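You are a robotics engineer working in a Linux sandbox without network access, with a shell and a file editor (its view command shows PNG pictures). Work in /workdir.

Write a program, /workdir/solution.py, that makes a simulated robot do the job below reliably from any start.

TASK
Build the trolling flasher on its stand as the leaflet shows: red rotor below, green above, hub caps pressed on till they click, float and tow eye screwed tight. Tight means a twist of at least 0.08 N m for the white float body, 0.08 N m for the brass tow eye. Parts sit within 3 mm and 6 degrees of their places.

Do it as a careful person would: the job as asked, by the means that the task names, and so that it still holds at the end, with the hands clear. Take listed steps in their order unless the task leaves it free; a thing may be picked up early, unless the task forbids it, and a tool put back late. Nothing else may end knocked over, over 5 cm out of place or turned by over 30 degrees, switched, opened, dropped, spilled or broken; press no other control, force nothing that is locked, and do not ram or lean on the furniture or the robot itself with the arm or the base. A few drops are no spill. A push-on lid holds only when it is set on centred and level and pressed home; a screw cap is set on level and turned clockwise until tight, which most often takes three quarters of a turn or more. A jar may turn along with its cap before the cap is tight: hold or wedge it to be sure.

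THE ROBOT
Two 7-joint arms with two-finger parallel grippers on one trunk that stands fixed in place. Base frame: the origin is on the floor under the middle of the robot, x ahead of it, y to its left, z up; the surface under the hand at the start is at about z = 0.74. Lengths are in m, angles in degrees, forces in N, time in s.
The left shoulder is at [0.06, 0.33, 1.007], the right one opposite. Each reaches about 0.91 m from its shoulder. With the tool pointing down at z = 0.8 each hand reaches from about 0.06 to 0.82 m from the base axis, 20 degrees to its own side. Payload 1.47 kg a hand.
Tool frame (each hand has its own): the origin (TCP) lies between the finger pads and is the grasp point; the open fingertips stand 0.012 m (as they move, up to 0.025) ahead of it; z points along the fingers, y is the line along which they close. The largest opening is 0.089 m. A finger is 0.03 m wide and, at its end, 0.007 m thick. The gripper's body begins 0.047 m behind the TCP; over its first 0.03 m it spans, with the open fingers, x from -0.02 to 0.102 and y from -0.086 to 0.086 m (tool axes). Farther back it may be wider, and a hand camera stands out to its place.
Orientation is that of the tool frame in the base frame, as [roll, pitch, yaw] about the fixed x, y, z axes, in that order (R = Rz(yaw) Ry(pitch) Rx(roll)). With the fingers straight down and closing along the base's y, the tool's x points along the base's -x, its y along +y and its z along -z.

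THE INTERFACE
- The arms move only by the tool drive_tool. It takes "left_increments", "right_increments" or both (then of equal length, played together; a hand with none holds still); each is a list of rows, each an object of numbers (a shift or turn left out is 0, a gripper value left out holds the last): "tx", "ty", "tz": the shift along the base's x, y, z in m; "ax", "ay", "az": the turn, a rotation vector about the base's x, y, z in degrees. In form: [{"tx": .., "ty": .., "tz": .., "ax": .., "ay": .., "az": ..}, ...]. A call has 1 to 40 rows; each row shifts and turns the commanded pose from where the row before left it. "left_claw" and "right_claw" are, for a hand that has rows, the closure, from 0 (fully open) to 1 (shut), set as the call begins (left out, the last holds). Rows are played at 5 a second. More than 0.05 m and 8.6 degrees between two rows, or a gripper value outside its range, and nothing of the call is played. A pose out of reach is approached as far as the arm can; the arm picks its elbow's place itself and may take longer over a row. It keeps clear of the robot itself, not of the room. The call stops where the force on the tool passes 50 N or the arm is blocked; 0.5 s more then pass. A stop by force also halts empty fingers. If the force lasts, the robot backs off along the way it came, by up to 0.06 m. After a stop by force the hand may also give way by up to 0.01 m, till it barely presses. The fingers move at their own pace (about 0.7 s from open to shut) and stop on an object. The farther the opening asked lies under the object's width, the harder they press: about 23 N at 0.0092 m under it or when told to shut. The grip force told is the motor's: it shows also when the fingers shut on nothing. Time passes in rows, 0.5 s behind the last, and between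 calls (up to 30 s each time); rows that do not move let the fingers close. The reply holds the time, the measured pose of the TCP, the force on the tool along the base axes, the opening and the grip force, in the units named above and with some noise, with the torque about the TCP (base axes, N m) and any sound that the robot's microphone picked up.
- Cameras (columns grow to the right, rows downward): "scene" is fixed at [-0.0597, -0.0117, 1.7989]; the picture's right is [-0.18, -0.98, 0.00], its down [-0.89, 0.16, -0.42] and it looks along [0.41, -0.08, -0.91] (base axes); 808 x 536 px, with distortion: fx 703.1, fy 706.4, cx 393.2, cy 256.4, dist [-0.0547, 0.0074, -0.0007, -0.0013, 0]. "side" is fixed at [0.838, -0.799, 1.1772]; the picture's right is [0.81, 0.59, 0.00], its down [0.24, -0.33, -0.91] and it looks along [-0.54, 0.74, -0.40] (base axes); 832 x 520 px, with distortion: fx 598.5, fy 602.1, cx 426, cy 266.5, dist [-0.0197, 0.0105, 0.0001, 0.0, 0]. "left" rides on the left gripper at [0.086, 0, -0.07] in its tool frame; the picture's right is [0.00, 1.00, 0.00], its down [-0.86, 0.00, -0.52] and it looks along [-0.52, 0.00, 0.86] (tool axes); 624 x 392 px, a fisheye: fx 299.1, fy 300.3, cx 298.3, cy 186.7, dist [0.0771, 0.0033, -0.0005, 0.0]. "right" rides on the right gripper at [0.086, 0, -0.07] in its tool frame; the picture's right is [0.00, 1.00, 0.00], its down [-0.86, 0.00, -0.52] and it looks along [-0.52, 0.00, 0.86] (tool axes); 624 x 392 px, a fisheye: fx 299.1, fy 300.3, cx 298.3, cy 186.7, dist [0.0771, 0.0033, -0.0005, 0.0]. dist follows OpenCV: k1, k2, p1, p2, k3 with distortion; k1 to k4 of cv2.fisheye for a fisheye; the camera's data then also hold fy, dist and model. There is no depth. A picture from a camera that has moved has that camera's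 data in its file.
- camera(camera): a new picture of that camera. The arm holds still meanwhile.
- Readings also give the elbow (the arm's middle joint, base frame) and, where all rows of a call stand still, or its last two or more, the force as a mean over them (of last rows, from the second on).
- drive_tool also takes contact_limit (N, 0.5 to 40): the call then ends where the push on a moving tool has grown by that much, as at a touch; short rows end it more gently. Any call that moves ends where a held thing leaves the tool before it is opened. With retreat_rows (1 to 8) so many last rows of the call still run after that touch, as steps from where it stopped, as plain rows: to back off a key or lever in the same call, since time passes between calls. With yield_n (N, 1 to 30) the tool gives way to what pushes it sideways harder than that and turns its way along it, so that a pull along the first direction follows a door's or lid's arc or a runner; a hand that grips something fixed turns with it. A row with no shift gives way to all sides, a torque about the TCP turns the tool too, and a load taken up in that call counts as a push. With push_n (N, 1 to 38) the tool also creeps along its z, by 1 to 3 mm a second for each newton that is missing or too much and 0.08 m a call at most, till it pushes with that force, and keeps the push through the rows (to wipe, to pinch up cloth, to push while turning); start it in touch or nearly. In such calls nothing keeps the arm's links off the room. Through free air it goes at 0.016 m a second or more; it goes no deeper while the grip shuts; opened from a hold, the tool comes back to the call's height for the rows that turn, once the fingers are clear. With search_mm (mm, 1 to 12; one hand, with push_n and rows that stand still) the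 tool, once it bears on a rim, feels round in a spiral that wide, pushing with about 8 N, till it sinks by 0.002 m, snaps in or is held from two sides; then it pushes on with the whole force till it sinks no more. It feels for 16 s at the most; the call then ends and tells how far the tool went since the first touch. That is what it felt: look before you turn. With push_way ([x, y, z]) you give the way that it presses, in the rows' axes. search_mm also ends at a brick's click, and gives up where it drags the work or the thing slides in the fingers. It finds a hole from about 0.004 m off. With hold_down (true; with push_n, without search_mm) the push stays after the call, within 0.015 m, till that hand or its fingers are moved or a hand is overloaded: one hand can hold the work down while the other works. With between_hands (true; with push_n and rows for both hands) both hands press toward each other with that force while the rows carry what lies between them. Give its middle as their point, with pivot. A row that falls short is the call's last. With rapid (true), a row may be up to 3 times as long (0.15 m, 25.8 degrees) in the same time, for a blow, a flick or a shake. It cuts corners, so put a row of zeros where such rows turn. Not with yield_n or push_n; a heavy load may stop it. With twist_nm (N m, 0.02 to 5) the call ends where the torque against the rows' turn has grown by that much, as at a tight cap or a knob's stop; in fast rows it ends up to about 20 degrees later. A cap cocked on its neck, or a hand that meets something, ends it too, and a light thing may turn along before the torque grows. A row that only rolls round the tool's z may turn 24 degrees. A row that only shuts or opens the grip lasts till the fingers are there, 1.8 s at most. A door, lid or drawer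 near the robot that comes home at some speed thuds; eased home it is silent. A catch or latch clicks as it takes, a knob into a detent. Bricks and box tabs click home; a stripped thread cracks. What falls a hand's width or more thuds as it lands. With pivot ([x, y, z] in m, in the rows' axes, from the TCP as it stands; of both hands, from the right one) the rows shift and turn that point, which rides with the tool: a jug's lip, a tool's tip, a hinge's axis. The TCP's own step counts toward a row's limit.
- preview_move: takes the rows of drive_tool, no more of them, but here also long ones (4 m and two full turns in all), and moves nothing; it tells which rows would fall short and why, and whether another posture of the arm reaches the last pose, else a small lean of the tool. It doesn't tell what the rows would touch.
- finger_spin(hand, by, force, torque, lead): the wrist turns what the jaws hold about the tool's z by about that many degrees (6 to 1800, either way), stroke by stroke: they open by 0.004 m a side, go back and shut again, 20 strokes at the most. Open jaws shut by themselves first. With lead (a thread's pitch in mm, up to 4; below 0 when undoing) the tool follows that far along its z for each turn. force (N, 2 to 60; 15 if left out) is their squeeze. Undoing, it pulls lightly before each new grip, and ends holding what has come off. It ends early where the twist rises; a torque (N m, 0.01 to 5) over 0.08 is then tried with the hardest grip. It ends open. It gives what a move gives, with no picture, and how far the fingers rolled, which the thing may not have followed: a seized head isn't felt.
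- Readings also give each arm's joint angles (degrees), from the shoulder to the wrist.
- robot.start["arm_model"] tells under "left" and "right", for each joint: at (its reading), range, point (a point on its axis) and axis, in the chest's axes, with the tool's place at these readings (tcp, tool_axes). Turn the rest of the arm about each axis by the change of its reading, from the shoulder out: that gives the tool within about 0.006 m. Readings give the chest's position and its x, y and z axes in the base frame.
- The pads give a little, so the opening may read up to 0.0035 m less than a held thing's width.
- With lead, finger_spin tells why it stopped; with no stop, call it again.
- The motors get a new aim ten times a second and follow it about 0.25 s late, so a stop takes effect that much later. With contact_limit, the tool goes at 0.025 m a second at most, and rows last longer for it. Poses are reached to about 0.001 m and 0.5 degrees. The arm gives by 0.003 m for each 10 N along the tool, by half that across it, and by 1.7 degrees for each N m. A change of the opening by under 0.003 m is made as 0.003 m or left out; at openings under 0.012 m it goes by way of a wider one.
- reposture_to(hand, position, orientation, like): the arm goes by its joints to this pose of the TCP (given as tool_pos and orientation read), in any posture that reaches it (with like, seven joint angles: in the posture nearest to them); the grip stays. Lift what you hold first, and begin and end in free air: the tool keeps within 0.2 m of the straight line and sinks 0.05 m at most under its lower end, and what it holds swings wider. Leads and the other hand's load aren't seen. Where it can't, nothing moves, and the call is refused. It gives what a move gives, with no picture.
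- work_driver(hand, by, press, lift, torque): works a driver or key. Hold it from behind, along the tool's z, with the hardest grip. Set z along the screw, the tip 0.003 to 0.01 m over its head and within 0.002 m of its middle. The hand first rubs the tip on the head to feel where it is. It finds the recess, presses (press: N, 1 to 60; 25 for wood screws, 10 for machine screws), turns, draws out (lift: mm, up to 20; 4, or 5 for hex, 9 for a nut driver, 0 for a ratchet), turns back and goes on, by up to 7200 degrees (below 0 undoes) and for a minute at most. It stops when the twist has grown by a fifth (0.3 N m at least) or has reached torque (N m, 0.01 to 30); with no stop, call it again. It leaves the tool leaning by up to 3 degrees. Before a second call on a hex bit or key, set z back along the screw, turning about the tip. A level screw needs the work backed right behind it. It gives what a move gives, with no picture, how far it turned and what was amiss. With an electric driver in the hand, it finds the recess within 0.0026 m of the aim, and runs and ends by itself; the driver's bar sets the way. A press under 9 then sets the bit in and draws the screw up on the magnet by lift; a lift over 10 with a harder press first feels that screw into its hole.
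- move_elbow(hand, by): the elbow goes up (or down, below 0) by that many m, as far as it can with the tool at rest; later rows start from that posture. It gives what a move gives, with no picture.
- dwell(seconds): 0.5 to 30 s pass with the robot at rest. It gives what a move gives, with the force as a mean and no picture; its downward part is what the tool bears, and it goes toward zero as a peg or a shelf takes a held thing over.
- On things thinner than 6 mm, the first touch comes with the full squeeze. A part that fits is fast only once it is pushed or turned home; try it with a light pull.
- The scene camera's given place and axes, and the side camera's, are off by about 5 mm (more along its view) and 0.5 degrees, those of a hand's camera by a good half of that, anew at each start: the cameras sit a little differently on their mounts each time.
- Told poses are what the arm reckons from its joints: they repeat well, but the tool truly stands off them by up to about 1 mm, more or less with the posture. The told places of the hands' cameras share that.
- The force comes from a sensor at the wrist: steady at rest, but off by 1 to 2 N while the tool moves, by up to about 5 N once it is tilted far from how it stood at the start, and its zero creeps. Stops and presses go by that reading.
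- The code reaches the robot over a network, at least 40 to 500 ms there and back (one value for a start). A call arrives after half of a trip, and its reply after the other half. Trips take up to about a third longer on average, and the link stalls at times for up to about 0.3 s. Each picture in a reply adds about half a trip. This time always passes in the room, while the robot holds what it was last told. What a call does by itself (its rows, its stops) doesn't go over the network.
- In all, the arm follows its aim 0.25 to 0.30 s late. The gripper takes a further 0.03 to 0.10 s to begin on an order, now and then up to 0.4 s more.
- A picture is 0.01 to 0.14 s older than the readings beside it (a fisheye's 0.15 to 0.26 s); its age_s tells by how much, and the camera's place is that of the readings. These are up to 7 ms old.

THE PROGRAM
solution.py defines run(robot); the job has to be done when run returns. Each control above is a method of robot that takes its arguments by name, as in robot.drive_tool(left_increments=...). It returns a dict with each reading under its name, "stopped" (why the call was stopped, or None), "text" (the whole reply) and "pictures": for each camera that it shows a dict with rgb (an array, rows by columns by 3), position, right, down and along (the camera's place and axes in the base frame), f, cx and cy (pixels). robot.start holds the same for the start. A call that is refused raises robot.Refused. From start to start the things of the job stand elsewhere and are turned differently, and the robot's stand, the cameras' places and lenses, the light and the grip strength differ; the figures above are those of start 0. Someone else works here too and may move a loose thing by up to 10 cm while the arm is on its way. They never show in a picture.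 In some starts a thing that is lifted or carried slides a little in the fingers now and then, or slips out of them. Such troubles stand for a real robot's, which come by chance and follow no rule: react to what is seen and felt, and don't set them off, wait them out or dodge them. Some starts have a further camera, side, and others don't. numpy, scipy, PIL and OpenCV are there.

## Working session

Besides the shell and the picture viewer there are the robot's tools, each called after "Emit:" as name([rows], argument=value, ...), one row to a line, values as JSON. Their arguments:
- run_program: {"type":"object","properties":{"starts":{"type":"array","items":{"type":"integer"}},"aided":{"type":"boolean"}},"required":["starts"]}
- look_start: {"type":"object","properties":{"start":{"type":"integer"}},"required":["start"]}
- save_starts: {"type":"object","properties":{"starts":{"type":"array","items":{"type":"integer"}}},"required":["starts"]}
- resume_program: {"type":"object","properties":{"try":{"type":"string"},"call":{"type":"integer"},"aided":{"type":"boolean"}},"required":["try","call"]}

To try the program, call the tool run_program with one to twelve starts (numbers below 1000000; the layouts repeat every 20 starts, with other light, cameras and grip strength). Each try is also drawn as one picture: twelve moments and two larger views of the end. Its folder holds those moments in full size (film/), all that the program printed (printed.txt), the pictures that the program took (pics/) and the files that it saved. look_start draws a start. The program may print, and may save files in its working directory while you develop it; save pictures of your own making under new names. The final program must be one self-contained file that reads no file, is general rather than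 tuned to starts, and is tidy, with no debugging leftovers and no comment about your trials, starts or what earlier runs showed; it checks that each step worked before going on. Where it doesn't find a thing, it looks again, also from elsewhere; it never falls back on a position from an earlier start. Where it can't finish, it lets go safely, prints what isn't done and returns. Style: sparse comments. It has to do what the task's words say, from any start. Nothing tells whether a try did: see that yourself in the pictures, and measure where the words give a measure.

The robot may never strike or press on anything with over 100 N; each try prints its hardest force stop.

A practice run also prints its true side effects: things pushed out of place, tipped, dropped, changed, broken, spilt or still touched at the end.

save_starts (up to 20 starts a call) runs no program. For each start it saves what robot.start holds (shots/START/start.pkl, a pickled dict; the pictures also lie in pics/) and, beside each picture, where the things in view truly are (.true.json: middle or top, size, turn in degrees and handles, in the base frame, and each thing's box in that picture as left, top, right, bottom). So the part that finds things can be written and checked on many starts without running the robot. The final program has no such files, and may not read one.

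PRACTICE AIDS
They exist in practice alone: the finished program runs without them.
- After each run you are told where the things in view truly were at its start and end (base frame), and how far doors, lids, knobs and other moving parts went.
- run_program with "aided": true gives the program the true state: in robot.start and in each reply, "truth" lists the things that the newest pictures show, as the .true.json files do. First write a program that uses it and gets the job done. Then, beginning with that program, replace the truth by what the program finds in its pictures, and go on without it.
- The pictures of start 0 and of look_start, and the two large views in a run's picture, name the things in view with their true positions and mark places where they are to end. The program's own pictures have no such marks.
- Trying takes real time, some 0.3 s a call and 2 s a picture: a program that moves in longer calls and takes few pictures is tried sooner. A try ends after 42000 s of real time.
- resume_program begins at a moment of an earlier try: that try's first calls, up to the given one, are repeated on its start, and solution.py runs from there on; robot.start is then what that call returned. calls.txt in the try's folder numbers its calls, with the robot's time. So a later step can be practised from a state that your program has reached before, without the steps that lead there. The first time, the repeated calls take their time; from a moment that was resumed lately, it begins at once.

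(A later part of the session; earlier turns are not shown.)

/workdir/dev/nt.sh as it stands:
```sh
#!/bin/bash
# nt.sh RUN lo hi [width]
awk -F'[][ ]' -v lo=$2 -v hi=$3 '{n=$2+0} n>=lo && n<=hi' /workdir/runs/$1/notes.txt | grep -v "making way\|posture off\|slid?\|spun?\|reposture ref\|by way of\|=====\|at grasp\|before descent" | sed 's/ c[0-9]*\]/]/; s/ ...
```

Emit:
run_program(starts=[136,137,139,141,143,153])

```text
start 136: the program ran to its end; ended at 1182 s after 645 calls; force stops 0; side effects: none; picture: runs/029_start136/film.png
truly, at the start (base frame, m): rigging stand middle [0.545, -0.014, 0.756], turned 31.0 degrees; yellow keel weight middle [0.509, 0.122, 0.783], turned -160.0 degrees; pink spacer bead middle [0.543, 0.377, 0.758], turned -7.0 degrees; pink spacer bead middle [0.41, 0.127, 0.746], turned 169.0 degrees; pink spacer bead middle [0.41, -0.155, 0.758], turned -90.0 degrees; red rotor hub middle [0.393, 0.383, 0.764], turned 143.0 degrees; red leaf vane middle [0.489, 0.404, 0.762], turned 86.0 degrees; red leaf vane middle [0.556, 0.321, 0.766], turned 0.0 degrees; red leaf vane middle [0.6, 0.465, 0.75], turned -1.0 degrees; red leaf vane middle [0.488, 0.199, 0.758], turned 96.0 degrees; green rotor hub middle [0.422, -0.366, 0.764], turned 17.0 degrees; green leaf vane middle [0.557, -0.157, 0.766], turned 0.0 degrees; green leaf vane middle [0.485, -0.267, 0.762], turned 104.0 degrees; green leaf vane middle [0.557, -0.281, 0.766], turned 0.0 degrees; green leaf vane middle [0.533, -0.39, 0.752], turned -107.0 degrees; red hub cap middle [0.44, 0.304, 0.757], turned -90.0 degrees
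truly, at the end (base frame, m): rigging stand middle [0.545, -0.014, 0.756], turned 31.0 degrees; yellow keel weight middle [0.545, -0.014, 0.799], turned 29.0 degrees; pink spacer bead middle [0.545, -0.014, 0.887], turned -14.0 degrees; pink spacer bead middle [0.545, -0.014, 0.794], turned -136.0 degrees; pink spacer bead middle [0.544, -0.014, 0.934], turned -177.0 degrees; red rotor hub middle [0.545, -0.014, 0.812], turned 28.0 degrees; red leaf vane middle [0.569, -0.063, 0.814], turned -64.0 degrees; red leaf vane middle [0.593, 0.01, 0.814], turned 28.0 degrees; red leaf vane middle [0.52, 0.033, 0.814], turned 118.0 degrees; red leaf vane middle [0.498, -0.04, 0.814], turned -152.0 degrees; green rotor hub middle [0.545, -0.014, 0.905], turned -60.0 degrees; green leaf vane middle [0.498, -0.041, 0.907], turned -150.0 degrees; green leaf vane middle [0.519, 0.033, 0.906], turned 119.0 degrees; green leaf vane middle [0.572, -0.06, 0.906], turned -59.0 degrees; green leaf vane middle [0.591, 0.012, 0.906], turned 30.0 degrees; red hub cap middle [0.545, -0.014, 0.83], turned 104.0 degrees
The flasher is built.
cpu 102 calls 645 MB 302

start 137: the program ran to its end; ended at 1317 s after 660 calls; force stops 0; side effects: none; picture: runs/029_start137/film.png
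truly, at the start (base frame, m): rigging stand middle [0.448, 0.006, 0.756], turned 46.0 degrees; yellow keel weight middle [0.46, 0.126, 0.783], turned -100.0 degrees; pink spacer bead middle [0.404, 0.209, 0.758], turned 82.0 degrees; pink spacer bead middle [0.425, 0.129, 0.746], turned 51.0 degrees; pink spacer bead middle [0.44, -0.211, 0.758], turned -48.0 degrees; red rotor hub middle [0.404, 0.391, 0.764], turned 162.0 degrees; red leaf vane middle [0.563, 0.432, 0.75], turned -16.0 degrees; red leaf vane middle [0.556, 0.321, 0.766], turned 0.0 degrees; red leaf vane middle [0.556, 0.259, 0.766], turned 0.0 degrees; red leaf vane middle [0.557, 0.197, 0.766], turned 0.0 degrees; green rotor hub middle [0.445, -0.373, 0.764], turned -160.0 degrees; green leaf vane middle [0.557, -0.157, 0.766], turned 0.0 degrees; green leaf vane middle [0.574, -0.257, 0.759], turned -18.0 degrees; green leaf vane middle [0.348, -0.361, 0.745], turned 126.0 degrees; green leaf vane middle [0.557, -0.343, 0.766], turned 0.0 degrees; red hub cap middle [0.44, 0.304, 0.757], turned -90.0 degrees
truly, at the end (base frame, m): rigging stand middle [0.448, 0.006, 0.756], turned 46.0 degrees; yellow keel weight middle [0.448, 0.006, 0.799], turned 44.0 degrees; pink spacer bead middle [0.448, 0.006, 0.934], turned -24.0 degrees; pink spacer bead middle [0.448, 0.006, 0.887], turned -100.0 degrees; pink spacer bead middle [0.449, 0.006, 0.794], turned 180.0 degrees; red rotor hub middle [0.449, 0.006, 0.812], turned -44.0 degrees; red leaf vane middle [0.41, 0.043, 0.814], turned 136.0 degrees; red leaf vane middle [0.485, 0.044, 0.814], turned 47.0 degrees; red leaf vane middle [0.411, -0.032, 0.814], turned -134.0 degrees; red leaf vane middle [0.488, -0.031, 0.814], turned -44.0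 degrees; green rotor hub middle [0.448, 0.006, 0.905], turned 136.0 degrees; green leaf vane middle [0.409, 0.043, 0.907], turned 137.0 degrees; green leaf vane middle [0.41, -0.033, 0.906], turned -134.0 degrees; green leaf vane middle [0.485, 0.044, 0.906], turned 46.0 degrees; green leaf vane middle [0.486, -0.032, 0.906], turned -46.0 degrees; red hub cap middle [0.449, 0.006, 0.83], turned 13.0 degrees
The flasher is built.
cpu 116 calls 660 MB 340

start 139: the program ran to its end; ended at 1271 s after 788 calls; force stops 0; side effects: none; picture: runs/029_start139/film.png
truly, at the start (base frame, m): rigging stand middle [0.415, 0.058, 0.756], turned 42.0 degrees; yellow keel weight middle [0.36, 0.26, 0.797], turned -90.0 degrees; pink spacer bead middle [0.398, 0.479, 0.746], turned 91.0 degrees; pink spacer bead middle [0.33, 0.195, 0.747], turned -175.0 degrees; pink spacer bead middle [0.31, -0.105, 0.758], turned -90.0 degrees; red rotor hub middle [0.333, 0.46, 0.764], turned 173.0 degrees; red leaf vane middle [0.522, 0.495, 0.752], turned 53.0 degrees; red leaf vane middle [0.456, 0.371, 0.766], turned 0.0 degrees; red leaf vane middle [0.456, 0.309, 0.766], turned 0.0 degrees; red leaf vane middle [0.456, 0.247, 0.766], turned 0.0 degrees; green rotor hub middle [0.249, -0.232, 0.758], turned 135.0 degrees; green leaf vane middle [0.267, -0.124, 0.751], turned 91.0 degrees; green leaf vane middle [0.445, -0.154, 0.772], turned -175.0 degrees; green leaf vane middle [0.429, -0.271, 0.765], turned -122.0 degrees; green leaf vane middle [0.244, -0.346, 0.75], turned -176.0 degrees; red hub cap middle [0.34, 0.354, 0.757], turned -90.0 degrees
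truly, at the end (base frame, m): rigging stand middle [0.415, 0.058, 0.756], turned 42.0 degrees; yellow keel weight middle [0.415, 0.057, 0.799], turned -139.0 degrees; pink spacer bead middle [0.415, 0.057, 0.794], turned 0.0 degrees; pink spacer bead middle [0.415, 0.058, 0.934], turned 168.0 degrees; pink spacer bead middle [0.415, 0.058, 0.887], turned -151.0 degrees; red rotor hub middle [0.415, 0.057, 0.812], turned -123.0 degrees; red leaf vane middle [0.385, 0.012, 0.814], turned -123.0 degrees; red leaf vane middle [0.443, 0.102, 0.814], turned 57.0 degrees; red leaf vane middle [0.46, 0.028, 0.814], turned -33.0 degrees; red leaf vane middle [0.37, 0.087, 0.814], turned 147.0 degrees; green rotor hub middle [0.415, 0.057, 0.905], turned 134.0 degrees; green leaf vane middle [0.377, 0.095, 0.907], turned 136.0 degrees; green leaf vane middle [0.454, 0.094, 0.906], turned 44.0 degrees; green leaf vane middle [0.376, 0.02, 0.906], turned -136.0 degrees; green leaf vane middle [0.452, 0.019, 0.906], turned -46.0 degrees; red hub cap middle [0.415, 0.057, 0.83], turned -15.0 degrees
The flasher is built.
cpu 164 calls 788 MB 347

start 141: the program ran to its end; ended at 1297 s after 719 calls; force stops 0; side effects: none; picture: runs/029_start141/film.png
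truly, at the start (base frame, m): rigging stand middle [0.407, 0.09, 0.756], turned 78.0 degrees; yellow keel weight middle [0.331, 0.247, 0.783], turned -171.0 degrees; pink spacer bead middle [0.283, 0.552, 0.746], turned 120.0 degrees; pink spacer bead middle [0.325, 0.205, 0.746], turned 16.0 degrees; pink spacer bead middle [0.294, -0.033, 0.758], turned -170.0 degrees; red rotor hub middle [0.34, 0.478, 0.764], turned -90.0 degrees; red leaf vane middle [0.484, 0.547, 0.752], turned 54.0 degrees; red leaf vane middle [0.457, 0.421, 0.766], turned 0.0 degrees; red leaf vane middle [0.359, 0.56, 0.75], turned 145.0 degrees; red leaf vane middle [0.403, 0.246, 0.752], turned -83.0 degrees; green rotor hub middle [0.359, -0.276, 0.764], turned -41.0 degrees; green leaf vane middle [0.457, -0.057, 0.766], turned 0.0 degrees; green leaf vane middle [0.243, -0.31, 0.75], turned -89.0 degrees; green leaf vane middle [0.384, -0.16, 0.762], turned -45.0 degrees; green leaf vane middle [0.457, -0.243, 0.766], turned 0.0 degrees; red hub cap middle [0.34, 0.404, 0.757], turned -90.0 degrees
truly, at the end (base frame, m): rigging stand middle [0.407, 0.09, 0.756], turned 78.0 degrees; yellow keel weight middle [0.407, 0.09, 0.799], turned 76.0 degrees; pink spacer bead middle [0.407, 0.091, 0.794], turned 51.0 degrees; pink spacer bead middle [0.407, 0.091, 0.887], turned 5.0 degrees; pink spacer bead middle [0.407, 0.091, 0.934], turned -156.0 degrees; red rotor hub middle [0.407, 0.09, 0.812], turned -95.0 degrees; red leaf vane middle [0.412, 0.144, 0.814], turned 85.0 degrees; red leaf vane middle [0.46, 0.086, 0.814], turned -5.0 degrees; red leaf vane middle [0.354, 0.095, 0.814], turned 175.0 degrees; red leaf vane middle [0.403, 0.037, 0.814], turned -95.0 degrees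; green rotor hub middle [0.407, 0.091, 0.905], turned 77.0 degrees; green leaf vane middle [0.355, 0.102, 0.906], turned 168.0 degrees; green leaf vane middle [0.419, 0.143, 0.906], turned 77.0 degrees; green leaf vane middle [0.395, 0.039, 0.906], turned -103.0 degrees; green leaf vane middle [0.459, 0.079, 0.906], turned -13.0 degrees; red hub cap middle [0.407, 0.09, 0.83], turned -141.0 degrees
The flasher is built.
cpu 140 calls 719 MB 319

start 143: the program ran to its end; ended at 1176 s after 691 calls; force stops 0; side effects: none; picture: runs/029_start143/film.png
truly, at the start (base frame, m): rigging stand middle [0.337, 0.042, 0.756], turned 111.0 degrees; yellow keel weight middle [0.35, 0.211, 0.795], turned -19.0 degrees; pink spacer bead middle [0.388, 0.303, 0.758], turned -107.0 degrees; pink spacer bead middle [0.421, 0.189, 0.746], turned -146.0 degrees; pink spacer bead middle [0.285, -0.103, 0.758], turned -169.0 degrees; red rotor hub middle [0.361, 0.445, 0.764], turned -178.0 degrees; red leaf vane middle [0.282, 0.511, 0.75], turned 147.0 degrees; red leaf vane middle [0.456, 0.371, 0.766], turned 0.0 degrees; red leaf vane middle [0.456, 0.309, 0.766], turned 0.0 degrees; red leaf vane middle [0.456, 0.247, 0.766], turned 0.0 degrees; green rotor hub middle [0.34, -0.288, 0.764], turned -90.0 degrees; green leaf vane middle [0.457, -0.107, 0.766], turned 0.0 degrees; green leaf vane middle [0.501, -0.189, 0.761], turned 54.0 degrees; green leaf vane middle [0.224, -0.215, 0.75], turned -105.0 degrees; green leaf vane middle [0.438, -0.334, 0.752], turned -105.0 degrees; red hub cap middle [0.34, 0.354, 0.757], turned -90.0 degrees
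truly, at the end (base frame, m): rigging stand middle [0.337, 0.042, 0.756], turned 111.0 degrees; yellow keel weight middle [0.337, 0.042, 0.799], turned -71.0 degrees; pink spacer bead middle [0.337, 0.042, 0.934], turned -102.0 degrees; pink spacer bead middle [0.337, 0.042, 0.794], turned -43.0 degrees; pink spacer bead middle [0.337, 0.042, 0.887], turned -24.0 degrees; red rotor hub middle [0.337, 0.042, 0.812], turned 14.0 degrees; red leaf vane middle [0.324, 0.094, 0.814], turned 104.0 degrees; red leaf vane middle [0.285, 0.029, 0.814], turned -166.0 degrees; red leaf vane middle [0.389, 0.055, 0.814], turned 15.0 degrees; red leaf vane middle [0.35, -0.01, 0.814], turned -75.0 degrees; green rotor hub middle [0.337, 0.042, 0.905], turned 10.0 degrees; green leaf vane middle [0.346, -0.011, 0.906], turned -80.0 degrees; green leaf vane middle [0.39, 0.052, 0.906], turned 10.0 degrees; green leaf vane middle [0.285, 0.032, 0.906], turned -169.0 degrees; green leaf vane middle [0.327, 0.095, 0.906], turned 101.0 degrees; red hub cap middle [0.337, 0.042, 0.83], turned 86.0 degrees
The flasher is built.
cpu 136 calls 691 MB 361

start 153: the program ran to its end; ended at 1308 s after 775 calls; force stops 0; side effects: none; picture: runs/029_start153/film.png
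truly, at the start (base frame, m): rigging stand middle [0.455, -0.002, 0.756], turned -90.0 degrees; yellow keel weight middle [0.353, 0.078, 0.783], turned -49.0 degrees; pink spacer bead middle [0.424, 0.39, 0.746], turned 8.0 degrees; pink spacer bead middle [0.31, 0.145, 0.758], turned -90.0 degrees; pink spacer bead middle [0.31, -0.205, 0.758], turned -90.0 degrees; red rotor hub middle [0.267, 0.211, 0.762], turned -12.0 degrees; red leaf vane middle [0.456, 0.333, 0.766], turned 0.0 degrees; red leaf vane middle [0.456, 0.271, 0.766], turned 0.0 degrees; red leaf vane middle [0.457, 0.209, 0.766], turned 0.0 degrees; red leaf vane middle [0.458, 0.101, 0.75], turned -3.0 degrees; green rotor hub middle [0.256, -0.441, 0.759], turned 45.0 degrees; green leaf vane middle [0.457, -0.207, 0.766], turned 0.0 degrees; green leaf vane middle [0.457, -0.269, 0.766], turned 0.0 degrees; green leaf vane middle [0.509, -0.365, 0.765], turned -175.0 degrees; green leaf vane middle [0.343, -0.4, 0.762], turned -89.0 degrees; red hub cap middle [0.34, 0.254, 0.757], turned -90.0 degrees
truly, at the end (base frame, m): rigging stand middle [0.455, -0.002, 0.756], turned -90.0 degrees; yellow keel weight middle [0.455, -0.002, 0.799], turned -91.0 degrees; pink spacer bead middle [0.455, -0.002, 0.887], turned 35.0 degrees; pink spacer bead middle [0.455, -0.002, 0.934], turned -8.0 degrees; red rotor hub middle [0.454, -0.002, 0.812], turned 2.0 degrees; red leaf vane middle [0.508, 0.0, 0.814], turned 2.0 degrees; red leaf vane middle [0.452, 0.052, 0.814], turned 93.0 degrees; red leaf vane middle [0.457, -0.055, 0.814], turned -87.0 degrees; red leaf vane middle [0.401, -0.004, 0.814], turned -178.0 degrees; green rotor hub middle [0.455, -0.002, 0.905], turned 3.0 degrees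; green leaf vane middle [0.401, -0.006, 0.906], turned -176.0 degrees; green leaf vane middle [0.458, -0.056, 0.906], turned -86.0 degrees; green leaf vane middle [0.509, 0.0, 0.906], turned 3.0 degrees; green leaf vane middle [0.452, 0.051, 0.906], turned 93.0 degrees; red hub cap middle [0.454, -0.002, 0.83], turned 118.0 degrees; green hub cap middle [0.455, -0.002, 0.922], turned 13.0 degrees
The flasher is built.
cpu 154 calls 775 MB 339
```

```bash
cd /workdir; cat dev/rv.sh; dev/rv.sh 029 2>&1 | cut -c1-200
```

```text
#!/bin/bash
cd /workdir
for r in runs/$1*; do echo == ${r#runs/}; grep -E "SETBACK|pulled|way out|Traceback" $r/notes.txt | cut -c1-110 | sed 's/ c[0-9]*\]/]/'; echo -n "presses: "; grep -E "pressed|freed" $r/notes.txt | awk '{printf "%s %s %s; ", $4,$5,($NF=="snap"?"snap":"")}'; echo; echo -n "twists: "; awk '/stroke/{l=$0; s=1; next} /====|wrench|on tower|SETBACK/{if(s){split(l,a," "); printf "%s ",a[7]}; s=0} END{if(s){split(l,a," "); printf "%s ",a[7]}; print ""}' $r/notes.txt; echo -n "downs per descent: "; awk '/before descent/{if(n)printf "%d ",n; n=0} /\] down/{n++} END{print n}' $r/notes.txt; done
== 029_start136
[282 t478] pulled 90.0 -2.4
[592 t1050] pulled 90.0 -4.1
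presses: freed 1.47 ; pressed 22 snap; pressed 22 snap; 
twists: 0.01 0.36 0.4 
downs per descent: 1 1 1 1 1 1 1 1 1 1 1 1 1 1 1 1 1 1
== 029_start137
[196 t358] SETBACK Setback the red vane had to be moved into the open
[296 t549] pulled 90.0 -2.6
[607 t1180] pulled 90.0 -3.7
presses: pressed 22 snap; pressed 22 ; pressed 31 snap; 
twists: 0.0 0.36 0.35 
downs per descent: 1 1 1 1 1 1 1 1 1 1 1 1 1 1 1 1 1 1
== 029_start139
[251 t372] pulled 90.0 -2.3
[496 t770] SETBACK Setback the green vane had to be moved into the open
[550 t852] SETBACK Setback the green vane had to be moved into the open
[563 t871] SETBACK Lost the green vane slipped out of the fingers
[676 t1052] SETBACK Setback the bead had to be moved into the open
[737 t1159] pulled 90.0 -3.6
presses: freed 1.33 ; pressed 22 snap; pressed 22 snap; 
twists: 0.03 0.26 0.28 
downs per descent: 1 1 1 1 1 1 1 1 1 1 1 1 1 1 1 1 1 1
== 029_start141
[273 t447] pulled 90.0 -2.2
[514 t898] SETBACK Lost the green cap has been moved
[557 t972] SETBACK Setback the green cap had to be moved into the open
[632 t1103] SETBACK Setback the eye had to be moved into the open
[669 t1170] pulled 90.0 -4.1
presses: pressed 22 snap; freed 1.13 ; pressed 22 snap; 
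twists: 0.01 0.25 0.26 
downs per descent: 1 1 1 1 1 1 1 1 1 1 1 1 1 1 1 1 1 1
== 029_start143
[258 t402] pulled 90.0 -2.6
[353 t596] SETBACK Lost the green hub is not where it was
[606 t997] SETBACK Setback the eye had to be moved into the open
[642 t1056] pulled 90.0 -3.6
presses: pressed 22 snap; freed 0.5 ; pressed 22 snap; 
twists: 0.01 0.29 0.18 
downs per descent: 1 1 1 1 1 1 1 2 1 2 1 1 2 1 1 1 1 1
== 029_start153
[116 t184] SETBACK Lost the fingers missed the red vane
[159 t255] SETBACK Setback the red vane had to be moved into the open
[165 t262] SETBACK Lost the red vane is not where it was
[368 t577] pulled 90.0 -2.8
[688 t1124] SETBACK Setback the eye had to be moved into the open
[724 t1188] pulled 90.0 -3.6
presses: freed 0.94 ; pressed 22 snap; freed 0.91 ; pressed 22 snap; 
twists: 0.0 0.22 0.26 
downs per descent: 1 1 2 1 1 1 1 1 1 1 1 1 1 1 1 1 1 1
```

View /workdir/runs/029_start153/film.png

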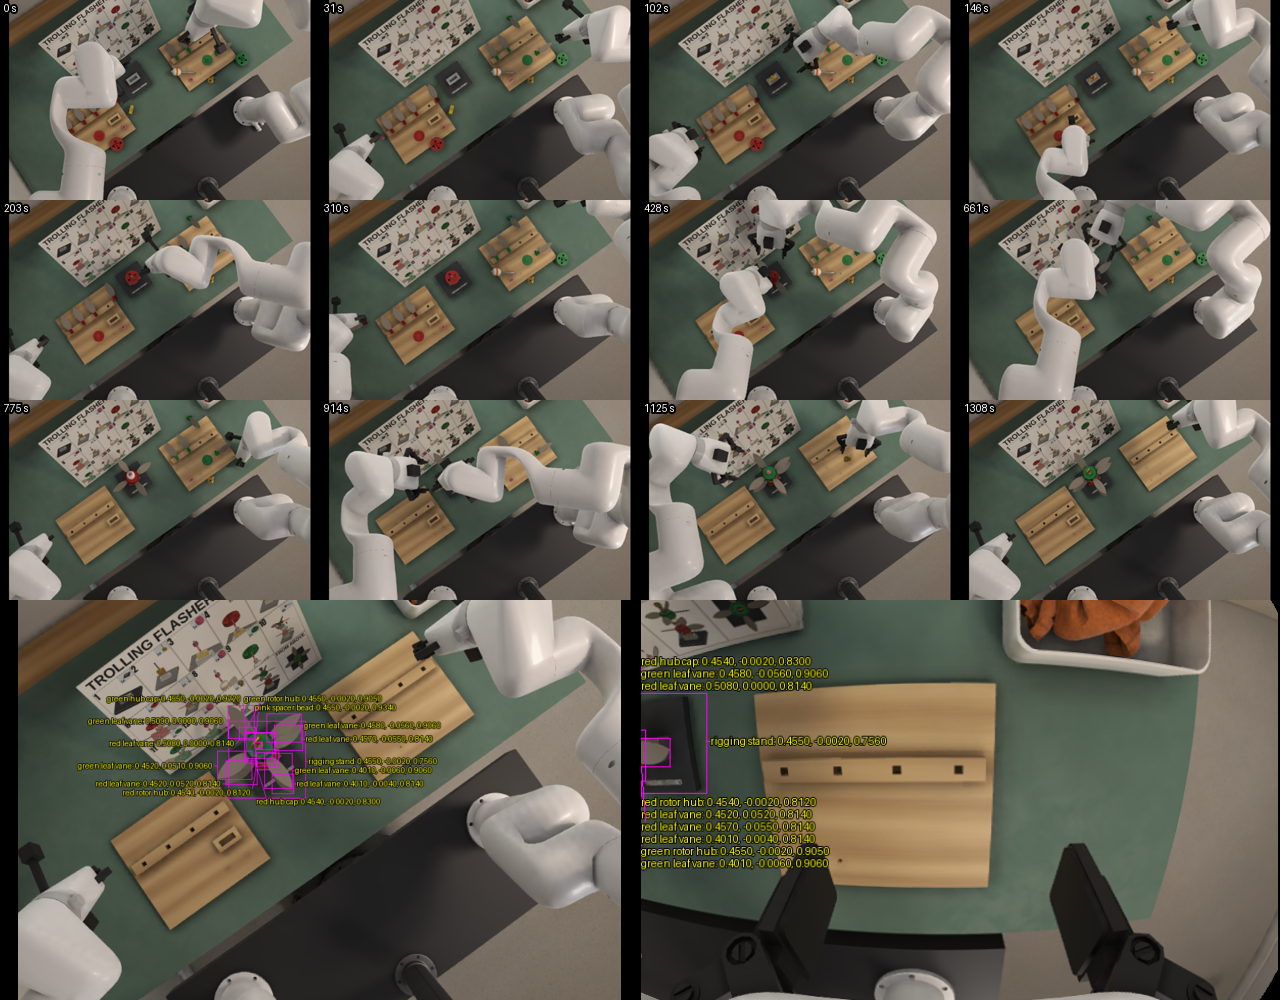

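```bash
cd /workdir; dev/nt.sh 029_start139 470 600 170 | grep -vE "sight|grip |flip|down \[|before descent|making way|replan|reposture" | head -60; grep -n "on tower bead" runs/029_start153/notes.txt | cut -c1-140
```

```text
[471 t731] on tower green vane [ 0.45 -0.82 0.58] [ 0.04 0.56 -0.45] 0.94 0.66
[477 t738] examined green vane free 1222.87 moved [ 0.08 0.15 -0.24] tilt 33.56 35.9 0.98 0.67
[477 t738] no plan
[482 t746] examined green vane free 1152.77 moved [-0.44 -0.45 -0.6 ] tilt 41.79 41.33 0.95 0.31
[482 t746] no plan
[482 t746] plan 3.48 left width 18.57 q 1.87 lean 22.0 move rough
[486 t753] last look [ 0.21 0.94 -0.18] 1.55 0.98 0.68
[489 t758] shut 19.2 of 18.57 [ 0.1 -0.2 1. ] 28.2
[496 t770] SETBACK Setback the green vane had to be moved into the open
[501 t776] examined green vane free 882.1 moved [-0.29 3.38 -2.53] tilt 57.89 73.94 0.87 0.61
[501 t776] plan 6.14 left width 1 q 1.01 lean 46.19 pass model
[504 t782] last look [-0.09 -0.17 -1.41] 0.91 0.96 0.72
[507 t787] shut 1.2 of 1 [ 0. -0.8 -0.2] 23.7
[508 t788] hand over 2.08 width 12 q 1.31 at [0.4 0.31 0.82]
[518 t806] shut 12.0 of 12 [-0.9 -1.8 0.7] 27.9
[533 t826] on tower green vane [-0.68 0.08 0.02] [-0.13 0.47 0.07] 0.91 0.73
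[539 t834] examined green vane free 1222.9 moved [-0.09 0.06 0.82] tilt 41.33 42.22 0.95 0.37
[539 t834] no plan
[539 t834] plan 2.58 right width 23.79 q 2.43 lean 0.0 move rough
[541 t836] last look [-1.4 1.08 -1.39] 0.4 0.97 0.76
[544 t841] shut 24.9 of 23.79 [-0.2 0.9 0.9] 28.4
[550 t852] SETBACK Setback the green vane had to be moved into the open
[555 t857] examined green vane free 1152.39 moved [ 4.15 4.08 -4.57] tilt 42.39 73.29 0.98 0.55
[555 t857] plan 6.44 right width 1 q 1.08 lean 50.06 pass model
[558 t865] last look [-0.11 -0.67 -0.91] 0.46 0.97 0.58
[561 t869] shut 1.2 of 1 [1.9 0.1 2.8] 23.5
[562 t870] hand over 1.91 width 12 q 1.31 at [ 0.34 -0.17 0.83]
[563 t871] stopped right stopped in row 1 : the held thing left the tool [ 0.7 -0.2 0.6] [-0.1 0.12 0.04]
[563 t871] SETBACK Lost the green vane slipped out of the fingers
[593 t901] survey [0.42 0.06] 42.14 [('green cap', [340, -213, 754], 0, 1920), ('green vane', [446, -408, 746], 72, 1333), ('bead', [330, 197, 747], 90, 325), ('eye', [35
[597 t912] examined green vane free 1101.7 moved [-0.83 0.12 1.39] tilt 71.53 73.12 0.99 0.59
[597 t912] plan 6.44 right width 1 q 1.01 lean 47.09 pass model
[600 t918] last look [ 1.28 -0.04 0.18] 0.68 0.99 0.77
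29:[76 t124 c36] on tower bead [0.68 0.54 0.24] [ -2.78 0.19 -15.53] 0.91 0.69
215:[454 t749 c107] on tower bead [ 0.19 -0.61 -0.65] [-1.07 0.57 -5.92] 1.0 0.67
334:[670 t1094 c140] on tower bead [-0.1 -0.3 0.72] [ 0.31 -0.07 12.72] 0.96 0.56
```

```bash
cd /workdir; python dev/strip.py; sed -n 1,330p tmp/final.py
```

```text
undefined []
2695 lines; longest 130 over 130: 0
"""Builds the trolling flasher on its stand.

Parts are located by fitting their shapes to hand-camera pictures. A part that
cannot be picked up the way it has to be set on is passed from hand to hand.
Every part is measured again in the fingers, and checked once it is in place.
"""
import collections
import contextlib
import copy
import functools
import itertools
import math

import cv2
import numpy as np
from scipy.spatial import ConvexHull
from scipy.spatial.distance import cdist
from scipy.spatial.transform import Rotation

MM = 0.001
X, Y, Z = np.eye(3)
HANDS = ('left', 'right')
OTHER = {'left': 'right', 'right': 'left'}


# ---------------------------------------------------------------- geometry

def norm(v):
    return float(np.linalg.norm(v))


def unit(v):
    v = np.asarray(v, float)
    return v / (np.linalg.norm(v, axis=-1, keepdims=True) + 1e-12)


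def turn(vector):
    """Rotation matrix of a rotation vector in degrees."""
    return cv2.Rodrigues(np.radians(np.asarray(vector, float)))[0]


def turn_of(R):
    return Rotation.from_matrix(R[:3, :3]).as_rotvec(degrees=True)


def angle(a, b):
    return math.degrees(math.atan2(norm(np.cross(a, b)), float(np.dot(a, b))))


def heading(v):
    return math.degrees(math.atan2(v[1], v[0]))


def wrap(a, period=360.0):
    return (a + period / 2) % period - period / 2


def swing(a, b):
    """Smallest rotation that takes direction a to b."""
    axis = np.cross(a, b)
    if norm(axis) < 1e-9:
        axis = np.cross(a, X if abs(a[0]) < 0.9 else Y)
    return turn(unit(axis) * angle(a, b))


def pose(R=None, p=(0, 0, 0)):
    T = np.eye(4)
    if R is not None:
        T[:3, :3] = R
    T[:3, 3] = p
    return T


def inv(T):
    return pose(T[:3, :3].T, -T[:3, :3].T @ T[:3, 3])


def apply(T, points):
    return np.asarray(points) @ T[:3, :3].T + T[:3, 3]


def shifted(T, by):
    return pose(T[:3, :3], T[:3, 3] + by)


def turned(T, R, about):
    return pose(R @ T[:3, :3], about + R @ (T[:3, 3] - about))


def frame(y, z, p=(0, 0, 0)):
    y = unit(y)
    z = unit(z - y * np.dot(y, z))
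    return pose(np.column_stack([np.cross(y, z), y, z]), p)


def pointing_down(yaw, p):
    """Tool pose with the fingers down and the camera looking towards yaw."""
    return pose(turn(Z * yaw) @ np.diag([-1.0, 1.0, -1.0]), p)


def gap(A, B):
    return norm(A[:3, 3] - B[:3, 3]), norm(turn_of(A[:3, :3] @ B[:3, :3].T))


def between(A, B, s):
    R = turn(turn_of(B[:3, :3] @ A[:3, :3].T) * s) @ A[:3, :3]
    return pose(R, A[:3, 3] * (1 - s) + B[:3, 3] * s)


# ------------------------------------------------------------------ shapes

def box(x, y, z):
    return np.array(list(itertools.product(x, y, z)), float)


def lathe(*profile, sides=32):
    a = np.linspace(0, 2 * np.pi, sides, endpoint=False)
    return np.vstack([np.c_[r * np.cos(a), r * np.sin(a), np.full(sides, z)] for r, z in profile])


def oblong(x, y, z):
    return np.array([[x[0], y[0], z], [x[1], y[0], z], [x[1], y[1], z], [x[0], y[1], z]], float)


class Shape:
    """Convex solids (vertices in mm, colour), with the rims of holes drawn on them."""

    def __init__(self, solids, rims=(), spacing=1.5):
        self.solids, self.planes, self.rims, edges, skin = [], [], rims, [], []
        rng = np.random.default_rng(0)
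        for vertices, colour in solids:
            V = vertices * MM
            hull = ConvexHull(V)
            eq = hull.equations
            self.solids.append((V[hull.vertices], colour))
            self.planes.append(eq[np.unique(np.round(eq, 5) + 0.0, axis=0, return_index=True)[1]])
            for i, corners in enumerate(hull.simplices):
                for k, j in enumerate(hull.neighbors[i]):
                    bend = eq[i, :3] @ eq[j, :3]
                    if j > i and bend < 0.9999:
                        a, b = V[np.delete(corners, k)]
                        edges.append((a, b, eq[i, :3], eq[j, :3], bend < 0.6, colour))
            tri = V[hull.simplices]
            area = np.linalg.norm(np.cross(tri[:, 1] - tri[:, 0], tri[:, 2] - tri[:, 0]), axis=1) / 2
            count = int(area.sum() / (2 * spacing * MM) ** 2) + 20
            face = np.searchsorted(np.cumsum(area), (np.arange(count) + 0.5) * area.sum() / count)
            points = np.einsum('ij,ijk->ik', rng.dirichlet([1, 1, 1], count), tri[face])
            skin.append(np.c_[points, eq[face, :3], np.full((count, 2), (colour, area.sum() / count))])
        for loop, normal in rims:
            for a, b in zip(loop * MM, np.roll(loop, 1, 0) * MM):
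                edges.append((a, b, normal, normal, True, HOLE))
        rows = []
        for a, b, n1, n2, sharp, colour in edges:
            count = max(1, round(norm(b - a) / (spacing * MM)))
            weight = min(1.0, norm(b - a) / (spacing * MM))
            for s in (np.arange(count) + 0.5) / count:
                rows.append(np.r_[a + s * (b - a), unit(b - a), n1, n2, sharp, colour, weight])
        self.starts = np.cumsum([0] + [len(p) for p in self.planes[:-1]])
        self.planes = np.vstack(self.planes)
        rows, skin = np.array(rows), np.vstack(skin)
        rows = rows[self.distance(rows[:, :3]) > -0.1 * MM]
        skin = skin[self.distance(skin[:, :3] + skin[:, 3:6] * 0.1 * MM) > 0]
        self.edge, self.along, self.n1, self.n2 = rows[:, :3], rows[:, 3:6], rows[:, 6:9], rows[:, 9:12]
        self.sharp, self.edge_colour, self.weight = rows[:, 12] > 0, rows[:, 13].astype(int), rows[:, 14]
        self.skin, self.spacing = skin, spacing
        self.colours = np.array([colour for _, colour in solids])
        self.vertices = np.vstack([v for v, _ in self.solids])
        self.middle = (self.vertices.min(0) + self.vertices.max(0)) / 2
        self.half = self.vertices.max(0) - self.middle
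        self.radius = np.linalg.norm(self.vertices - self.middle, axis=1).max()
        cloud = np.vstack([self.vertices, self.edge[self.sharp], skin[:, :3]])
        self.cloud = cloud[np.sort(np.unique(np.round(cloud / (2 * spacing * MM)), axis=0, return_index=True)[1])]

    def distance(self, points):
        d = points @ self.planes[:, :3].T + self.planes[:, 3]
        return np.maximum.reduceat(d, self.starts, axis=1).min(1)

    def nearest(self, points, reach):
        """Least distance of the points from the shape, up to `reach`."""
        points = points[(np.abs(points - self.middle) < self.half + max(reach, 0)).all(1)]
        return min(reach, self.distance(points).min()) if len(points) else reach

    def depths(self, eye, rays):
        """How far each ray from the eye runs before it meets each solid."""
        slope = rays @ self.planes[:, :3].T
        t = -(self.planes[:, :3] @ eye + self.planes[:, 3] + 0.02 * MM) / np.where(slope == 0, 1e-12, slope)
        enter = np.maximum.reduceat(np.where(slope < 0, t, 0), self.starts, axis=1)
        leave = np.minimum.reduceat(np.where(slope < 0, 9, t), self.starts, axis=1)
        return np.where(enter < leave, enter, np.inf)

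    def hides(self, eye, points, beyond=-0.25 * MM):
        """Whether the ray from the eye meets the shape before (or up to `beyond` behind) each point."""
        return self.depths(eye, unit(points - eye)).min(1) < np.linalg.norm(points - eye, axis=1) + beyond


def joined(bodies):
    """One shape out of several (shape, pose) pairs."""
    return Shape([(apply(T, v) / MM, colour) for shape, T in bodies for v, colour in shape.solids],
                 [(apply(T, loop * MM) / MM, T[:3, :3] @ side) for shape, T in bodies for loop, side in shape.rims])


RED, GREEN, PINK, GOLD, ORANGE, PALE, GREY, WOOD, MAT, HOLE = range(10)
HOLE_RADIUS = 17 * MM


def bore(radius, height):
    return [(lathe((radius, height), sides=16), Z), (lathe((radius, 0), sides=16), -Z)]


def vane_shape(colour):
    x = np.array([11, 16, 23, 31, 40, 49, 58, 67, 75, 82.0])
    w = np.array([6.8, 9.65, 12.5, 14.4, 15.3, 14.9, 13.15, 10.1, 5.6, 0.3])
    leaf = np.vstack([np.c_[x, side * w, np.full(len(x), z)] for side in (-1, 1) for z in (-0.5, 0.5)])
    leaf = leaf @ turn(X * (30 if colour == RED else -30)).T + [0, 0, 5.5]
    peg = np.vstack([box((-4, 4), (-4, 4), (-9, 0)), oblong((-3, 3), (-3, 3), -10)])
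    return Shape([(box((-7.5, 11), (-6, 6), (0, 11)), colour), (peg, colour), (leaf, PALE)])


def hub_shape(colour):
    holes = [(oblong((12.9, 21.1), (-4.1, 4.1), z) @ turn(Z * 90 * k).T, side)
             for k in range(4) for z, side in ((11.7, Z), (0, -Z))]
    return Shape([(lathe((28.2, 0), (28.2, 11.7), sides=64), colour), (lathe((7.3, 11.7), (7.3, 24)), colour)],
                 holes + bore(3.2, 24), spacing=2)


def cap_shape(colour):
    return Shape([(lathe((23.5, 0), (23.5, 1.5), sides=64), colour), (lathe((8.7, 1.5), (8.7, 10.3)), colour)],
                 bore(2.6, 10.3), spacing=2)


def eye_shape():
    outline = ((6.4, 7.6), (13, 14.9), (11.7, 26.1), (7.2, 29.7))
    plate = np.array([(side * w, y, z) for w, z in outline for side in (-1, 1) for y in (-2, 2)])
    holes = [(lathe((3.6, 2), sides=16) @ turn(X * side * -90).T + [0, 0, 21.5], side * Y) for side in (-1, 1)]
    return Shape([(lathe((7, 0), (7, 8)), GOLD), (plate, GOLD)], holes + [(lathe((2.4, 0), sides=12), -Z)])


def pins(*places):
    return [(box((x - 2, x + 2), (y - 2, y + 2), (12, 17)), WOOD) for x, y in places]


def finger_tip(opening):
    """How far (mm) the fingertips stand ahead of the tool's origin."""
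    return math.sqrt(55 ** 2 - (opening / 2 - 8.98) ** 2) - 30.04


@functools.lru_cache(64)
def finger_shape(opening):
    tip, solids = finger_tip(opening), []
    for side in (-1, 1):
        a, b, c, d = side * (opening / 2 + np.array([0, 2.4, 7.2, 14]))
        for half, y, end in ((14.7, (a, b), tip - 1.2), (15, (b, c), tip)):
            solids.append((np.vstack([box((-half, half), y, (tip - 40, end - 1.5)), box((-13.3, 13.3), y, (end,))]), GREY))
        solids.append((box((-7, 7), (c, d), (tip - 40, tip - 11)), GREY))
    return Shape(solids)


@functools.lru_cache(64)
def link_shape(opening):
    """The links behind the fingers, and the gripper's housing."""
    tip, half = finger_tip(opening), opening / 2
    swung = math.atan2(half - 8.98, tip + 30.04) - math.atan2(35.5, 42)
    elbow = np.array([35, -91]) + np.array([[52, 20], [40, -2]]) @ turn(Z * -math.degrees(swung))[:2, :2].T
    link = [(half + 3, tip - 40), (half + 16, tip - 38), (half + 34, tip - 58), (14, -76), (35, -98), *elbow]
    solids = [np.array([(x, side * y, z) for y, z in link for x in (-15, 15)]) for side in (-1, 1)]
    return Shape([(vertices, GREY) for vertices in solids + [box((-22, 32), (-53, 53), (-110, -47))]], spacing=6)


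def gripper(T, opening):
    opening = max(0, round(opening * 2) / 2)
    return [(finger_shape(opening), T), (link_shape(opening), T), (WRIST, T)]


WRIST = Shape([(vertices, GREY) for vertices in (
    lathe((45, -290), (45, -100), sides=12), box((-57, -22), (-18, 18), (-122, -85)), box((69, 104), (-16, 16), (-93, -57)),
    np.vstack([box((30, 45), (-7, 7), (-132, -118)), box((78, 92), (-7, 7), (-90, -76))]))], spacing=8)
BEAD = Shape([(lathe((5.6, 0), (7.05, 1.5), (7.05, 10.5), (5.6, 12)), PINK)], bore(3.6, 12), spacing=1.2)
KEEL = Shape([(box((-18, 18), (-6, 6), (0, 32)), GOLD), (lathe((2.35, 32), (2.35, 85.8), (1.4, 87), sides=16), PALE)])
FLOAT = Shape([(lathe((8, 0), (8, 7.4)), GOLD), (lathe((8.3, 7.4), (15, 15), (15, 21)), PALE),
               (lathe((15, 21), (15, 29)), ORANGE), (lathe((15, 29), (15, 35), (7.3, 44)), PALE),
               (lathe((2.35, 44), (2.35, 109.8), (1.4, 111), sides=16), PALE)])
EYE = eye_shape()
STAND = Shape([(box((-60, 60), (-60, 60), (0, 12)), GREY), (box((-28.1, 28.1), (-15.4, 15.4), (12, 31.7)), PALE)],
              [(oblong((-18.2, 18.2), (-6.2, 6.2), 31.7), Z)], spacing=3)
BOARD = [(box((-115, 115), (-130, 130), (0, 12)), WOOD), (box((18, 42), (-120, 120), (12, 24)), WOOD)]
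TRAY = Shape(BOARD + pins((-80, 95), (-80, 45), (-25, 82)), spacing=5)
KEEL_TRAY = Shape(BOARD + pins((-80, -45), (-80, -95)) + [(box((-45, -15), (-108, -52), (12, 24)), WOOD)], spacing=5)
RACK_SEATS = [pose(None, np.array([30, y, 24]) * MM) for y in (-93, -31, 31, 93)]
KEEL_SEAT = pose(turn(Z * 90), np.array([-30, -80, 13]) * MM)
SLOT = Shape([(box((-20, 20), (-8, 8), (0, 22)), HOLE)], spacing=10)
SLOT_PLACES = {KEEL_TRAY: KEEL_SEAT, STAND: pose(None, Z * 16 * MM)}


# ------------------------------------------------------------------ vision

LUMA_CHROMA = np.array([[0.3, 0.5, 0.2], [1.0, -1.0, 0.0], [0.35, 0.35, -0.7]], np.float32)


# Colours as lines in the plane of log(red / green) and log(blue / green), with the mat's colour as the reference.
MAT_TINT = np.array([-0.14, -0.16, 4.58], np.float32)
TINTS = {MAT: [(-0.16, -0.16), (-0.1, -0.16)],
         GREY: [(0.02, -0.02), (0.12, -0.15)],
         WOOD: [(0.18, -0.3), (0.28, -0.43)],
         GREEN: [(-0.27, -0.3), (-1.2, -0.75), (-0.6, -1.2), (-0.2, -0.45)],
         RED: [(0.6, -0.12), (1.6, -0.25), (1.4, -0.7), (0.75, -0.25)],
         PINK: [(0.38, 0.02), (0.8, 0.22), (1.5, 0.55)],
         GOLD: [(0.15, -0.7), (0.2, -1.7), (0.48, -1.5), (0.33, -0.7)],
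         ORANGE: [(0.5, -0.5), (0.8, -0.9)]}


def tint_table():
    grid = np.stack(np.meshgrid(*[(np.arange(256) - 128) / 64] * 2, indexing='ij'), -1)
    far = np.full((256, 256, HOLE + 1), 99.0)
    for colour, line in TINTS.items():
        for a, b in itertools.pairwise(np.array(line)):
            s = np.clip((grid - a) @ (b - a) / norm(b - a) ** 2, 0, 1)
            far[..., colour] = np.minimum(far[..., colour], np.linalg.norm(grid - a - s[..., None] * (b - a), axis=2))
    share = np.exp((far.min(2, keepdims=True) - far) / 0.025)
    return (share / share.sum(2, keepdims=True)).astype(np.float32)


TINT_TABLE = tint_table()


def tints(rgb):
    log = np.log(cv2.GaussianBlur(rgb.astype(np.float32), (0, 0), 0.6) + 8)
    return np.dstack([log[..., 0] - log[..., 1], log[..., 2] - log[..., 1], log[..., 1]])


def colour_cast(images):
```

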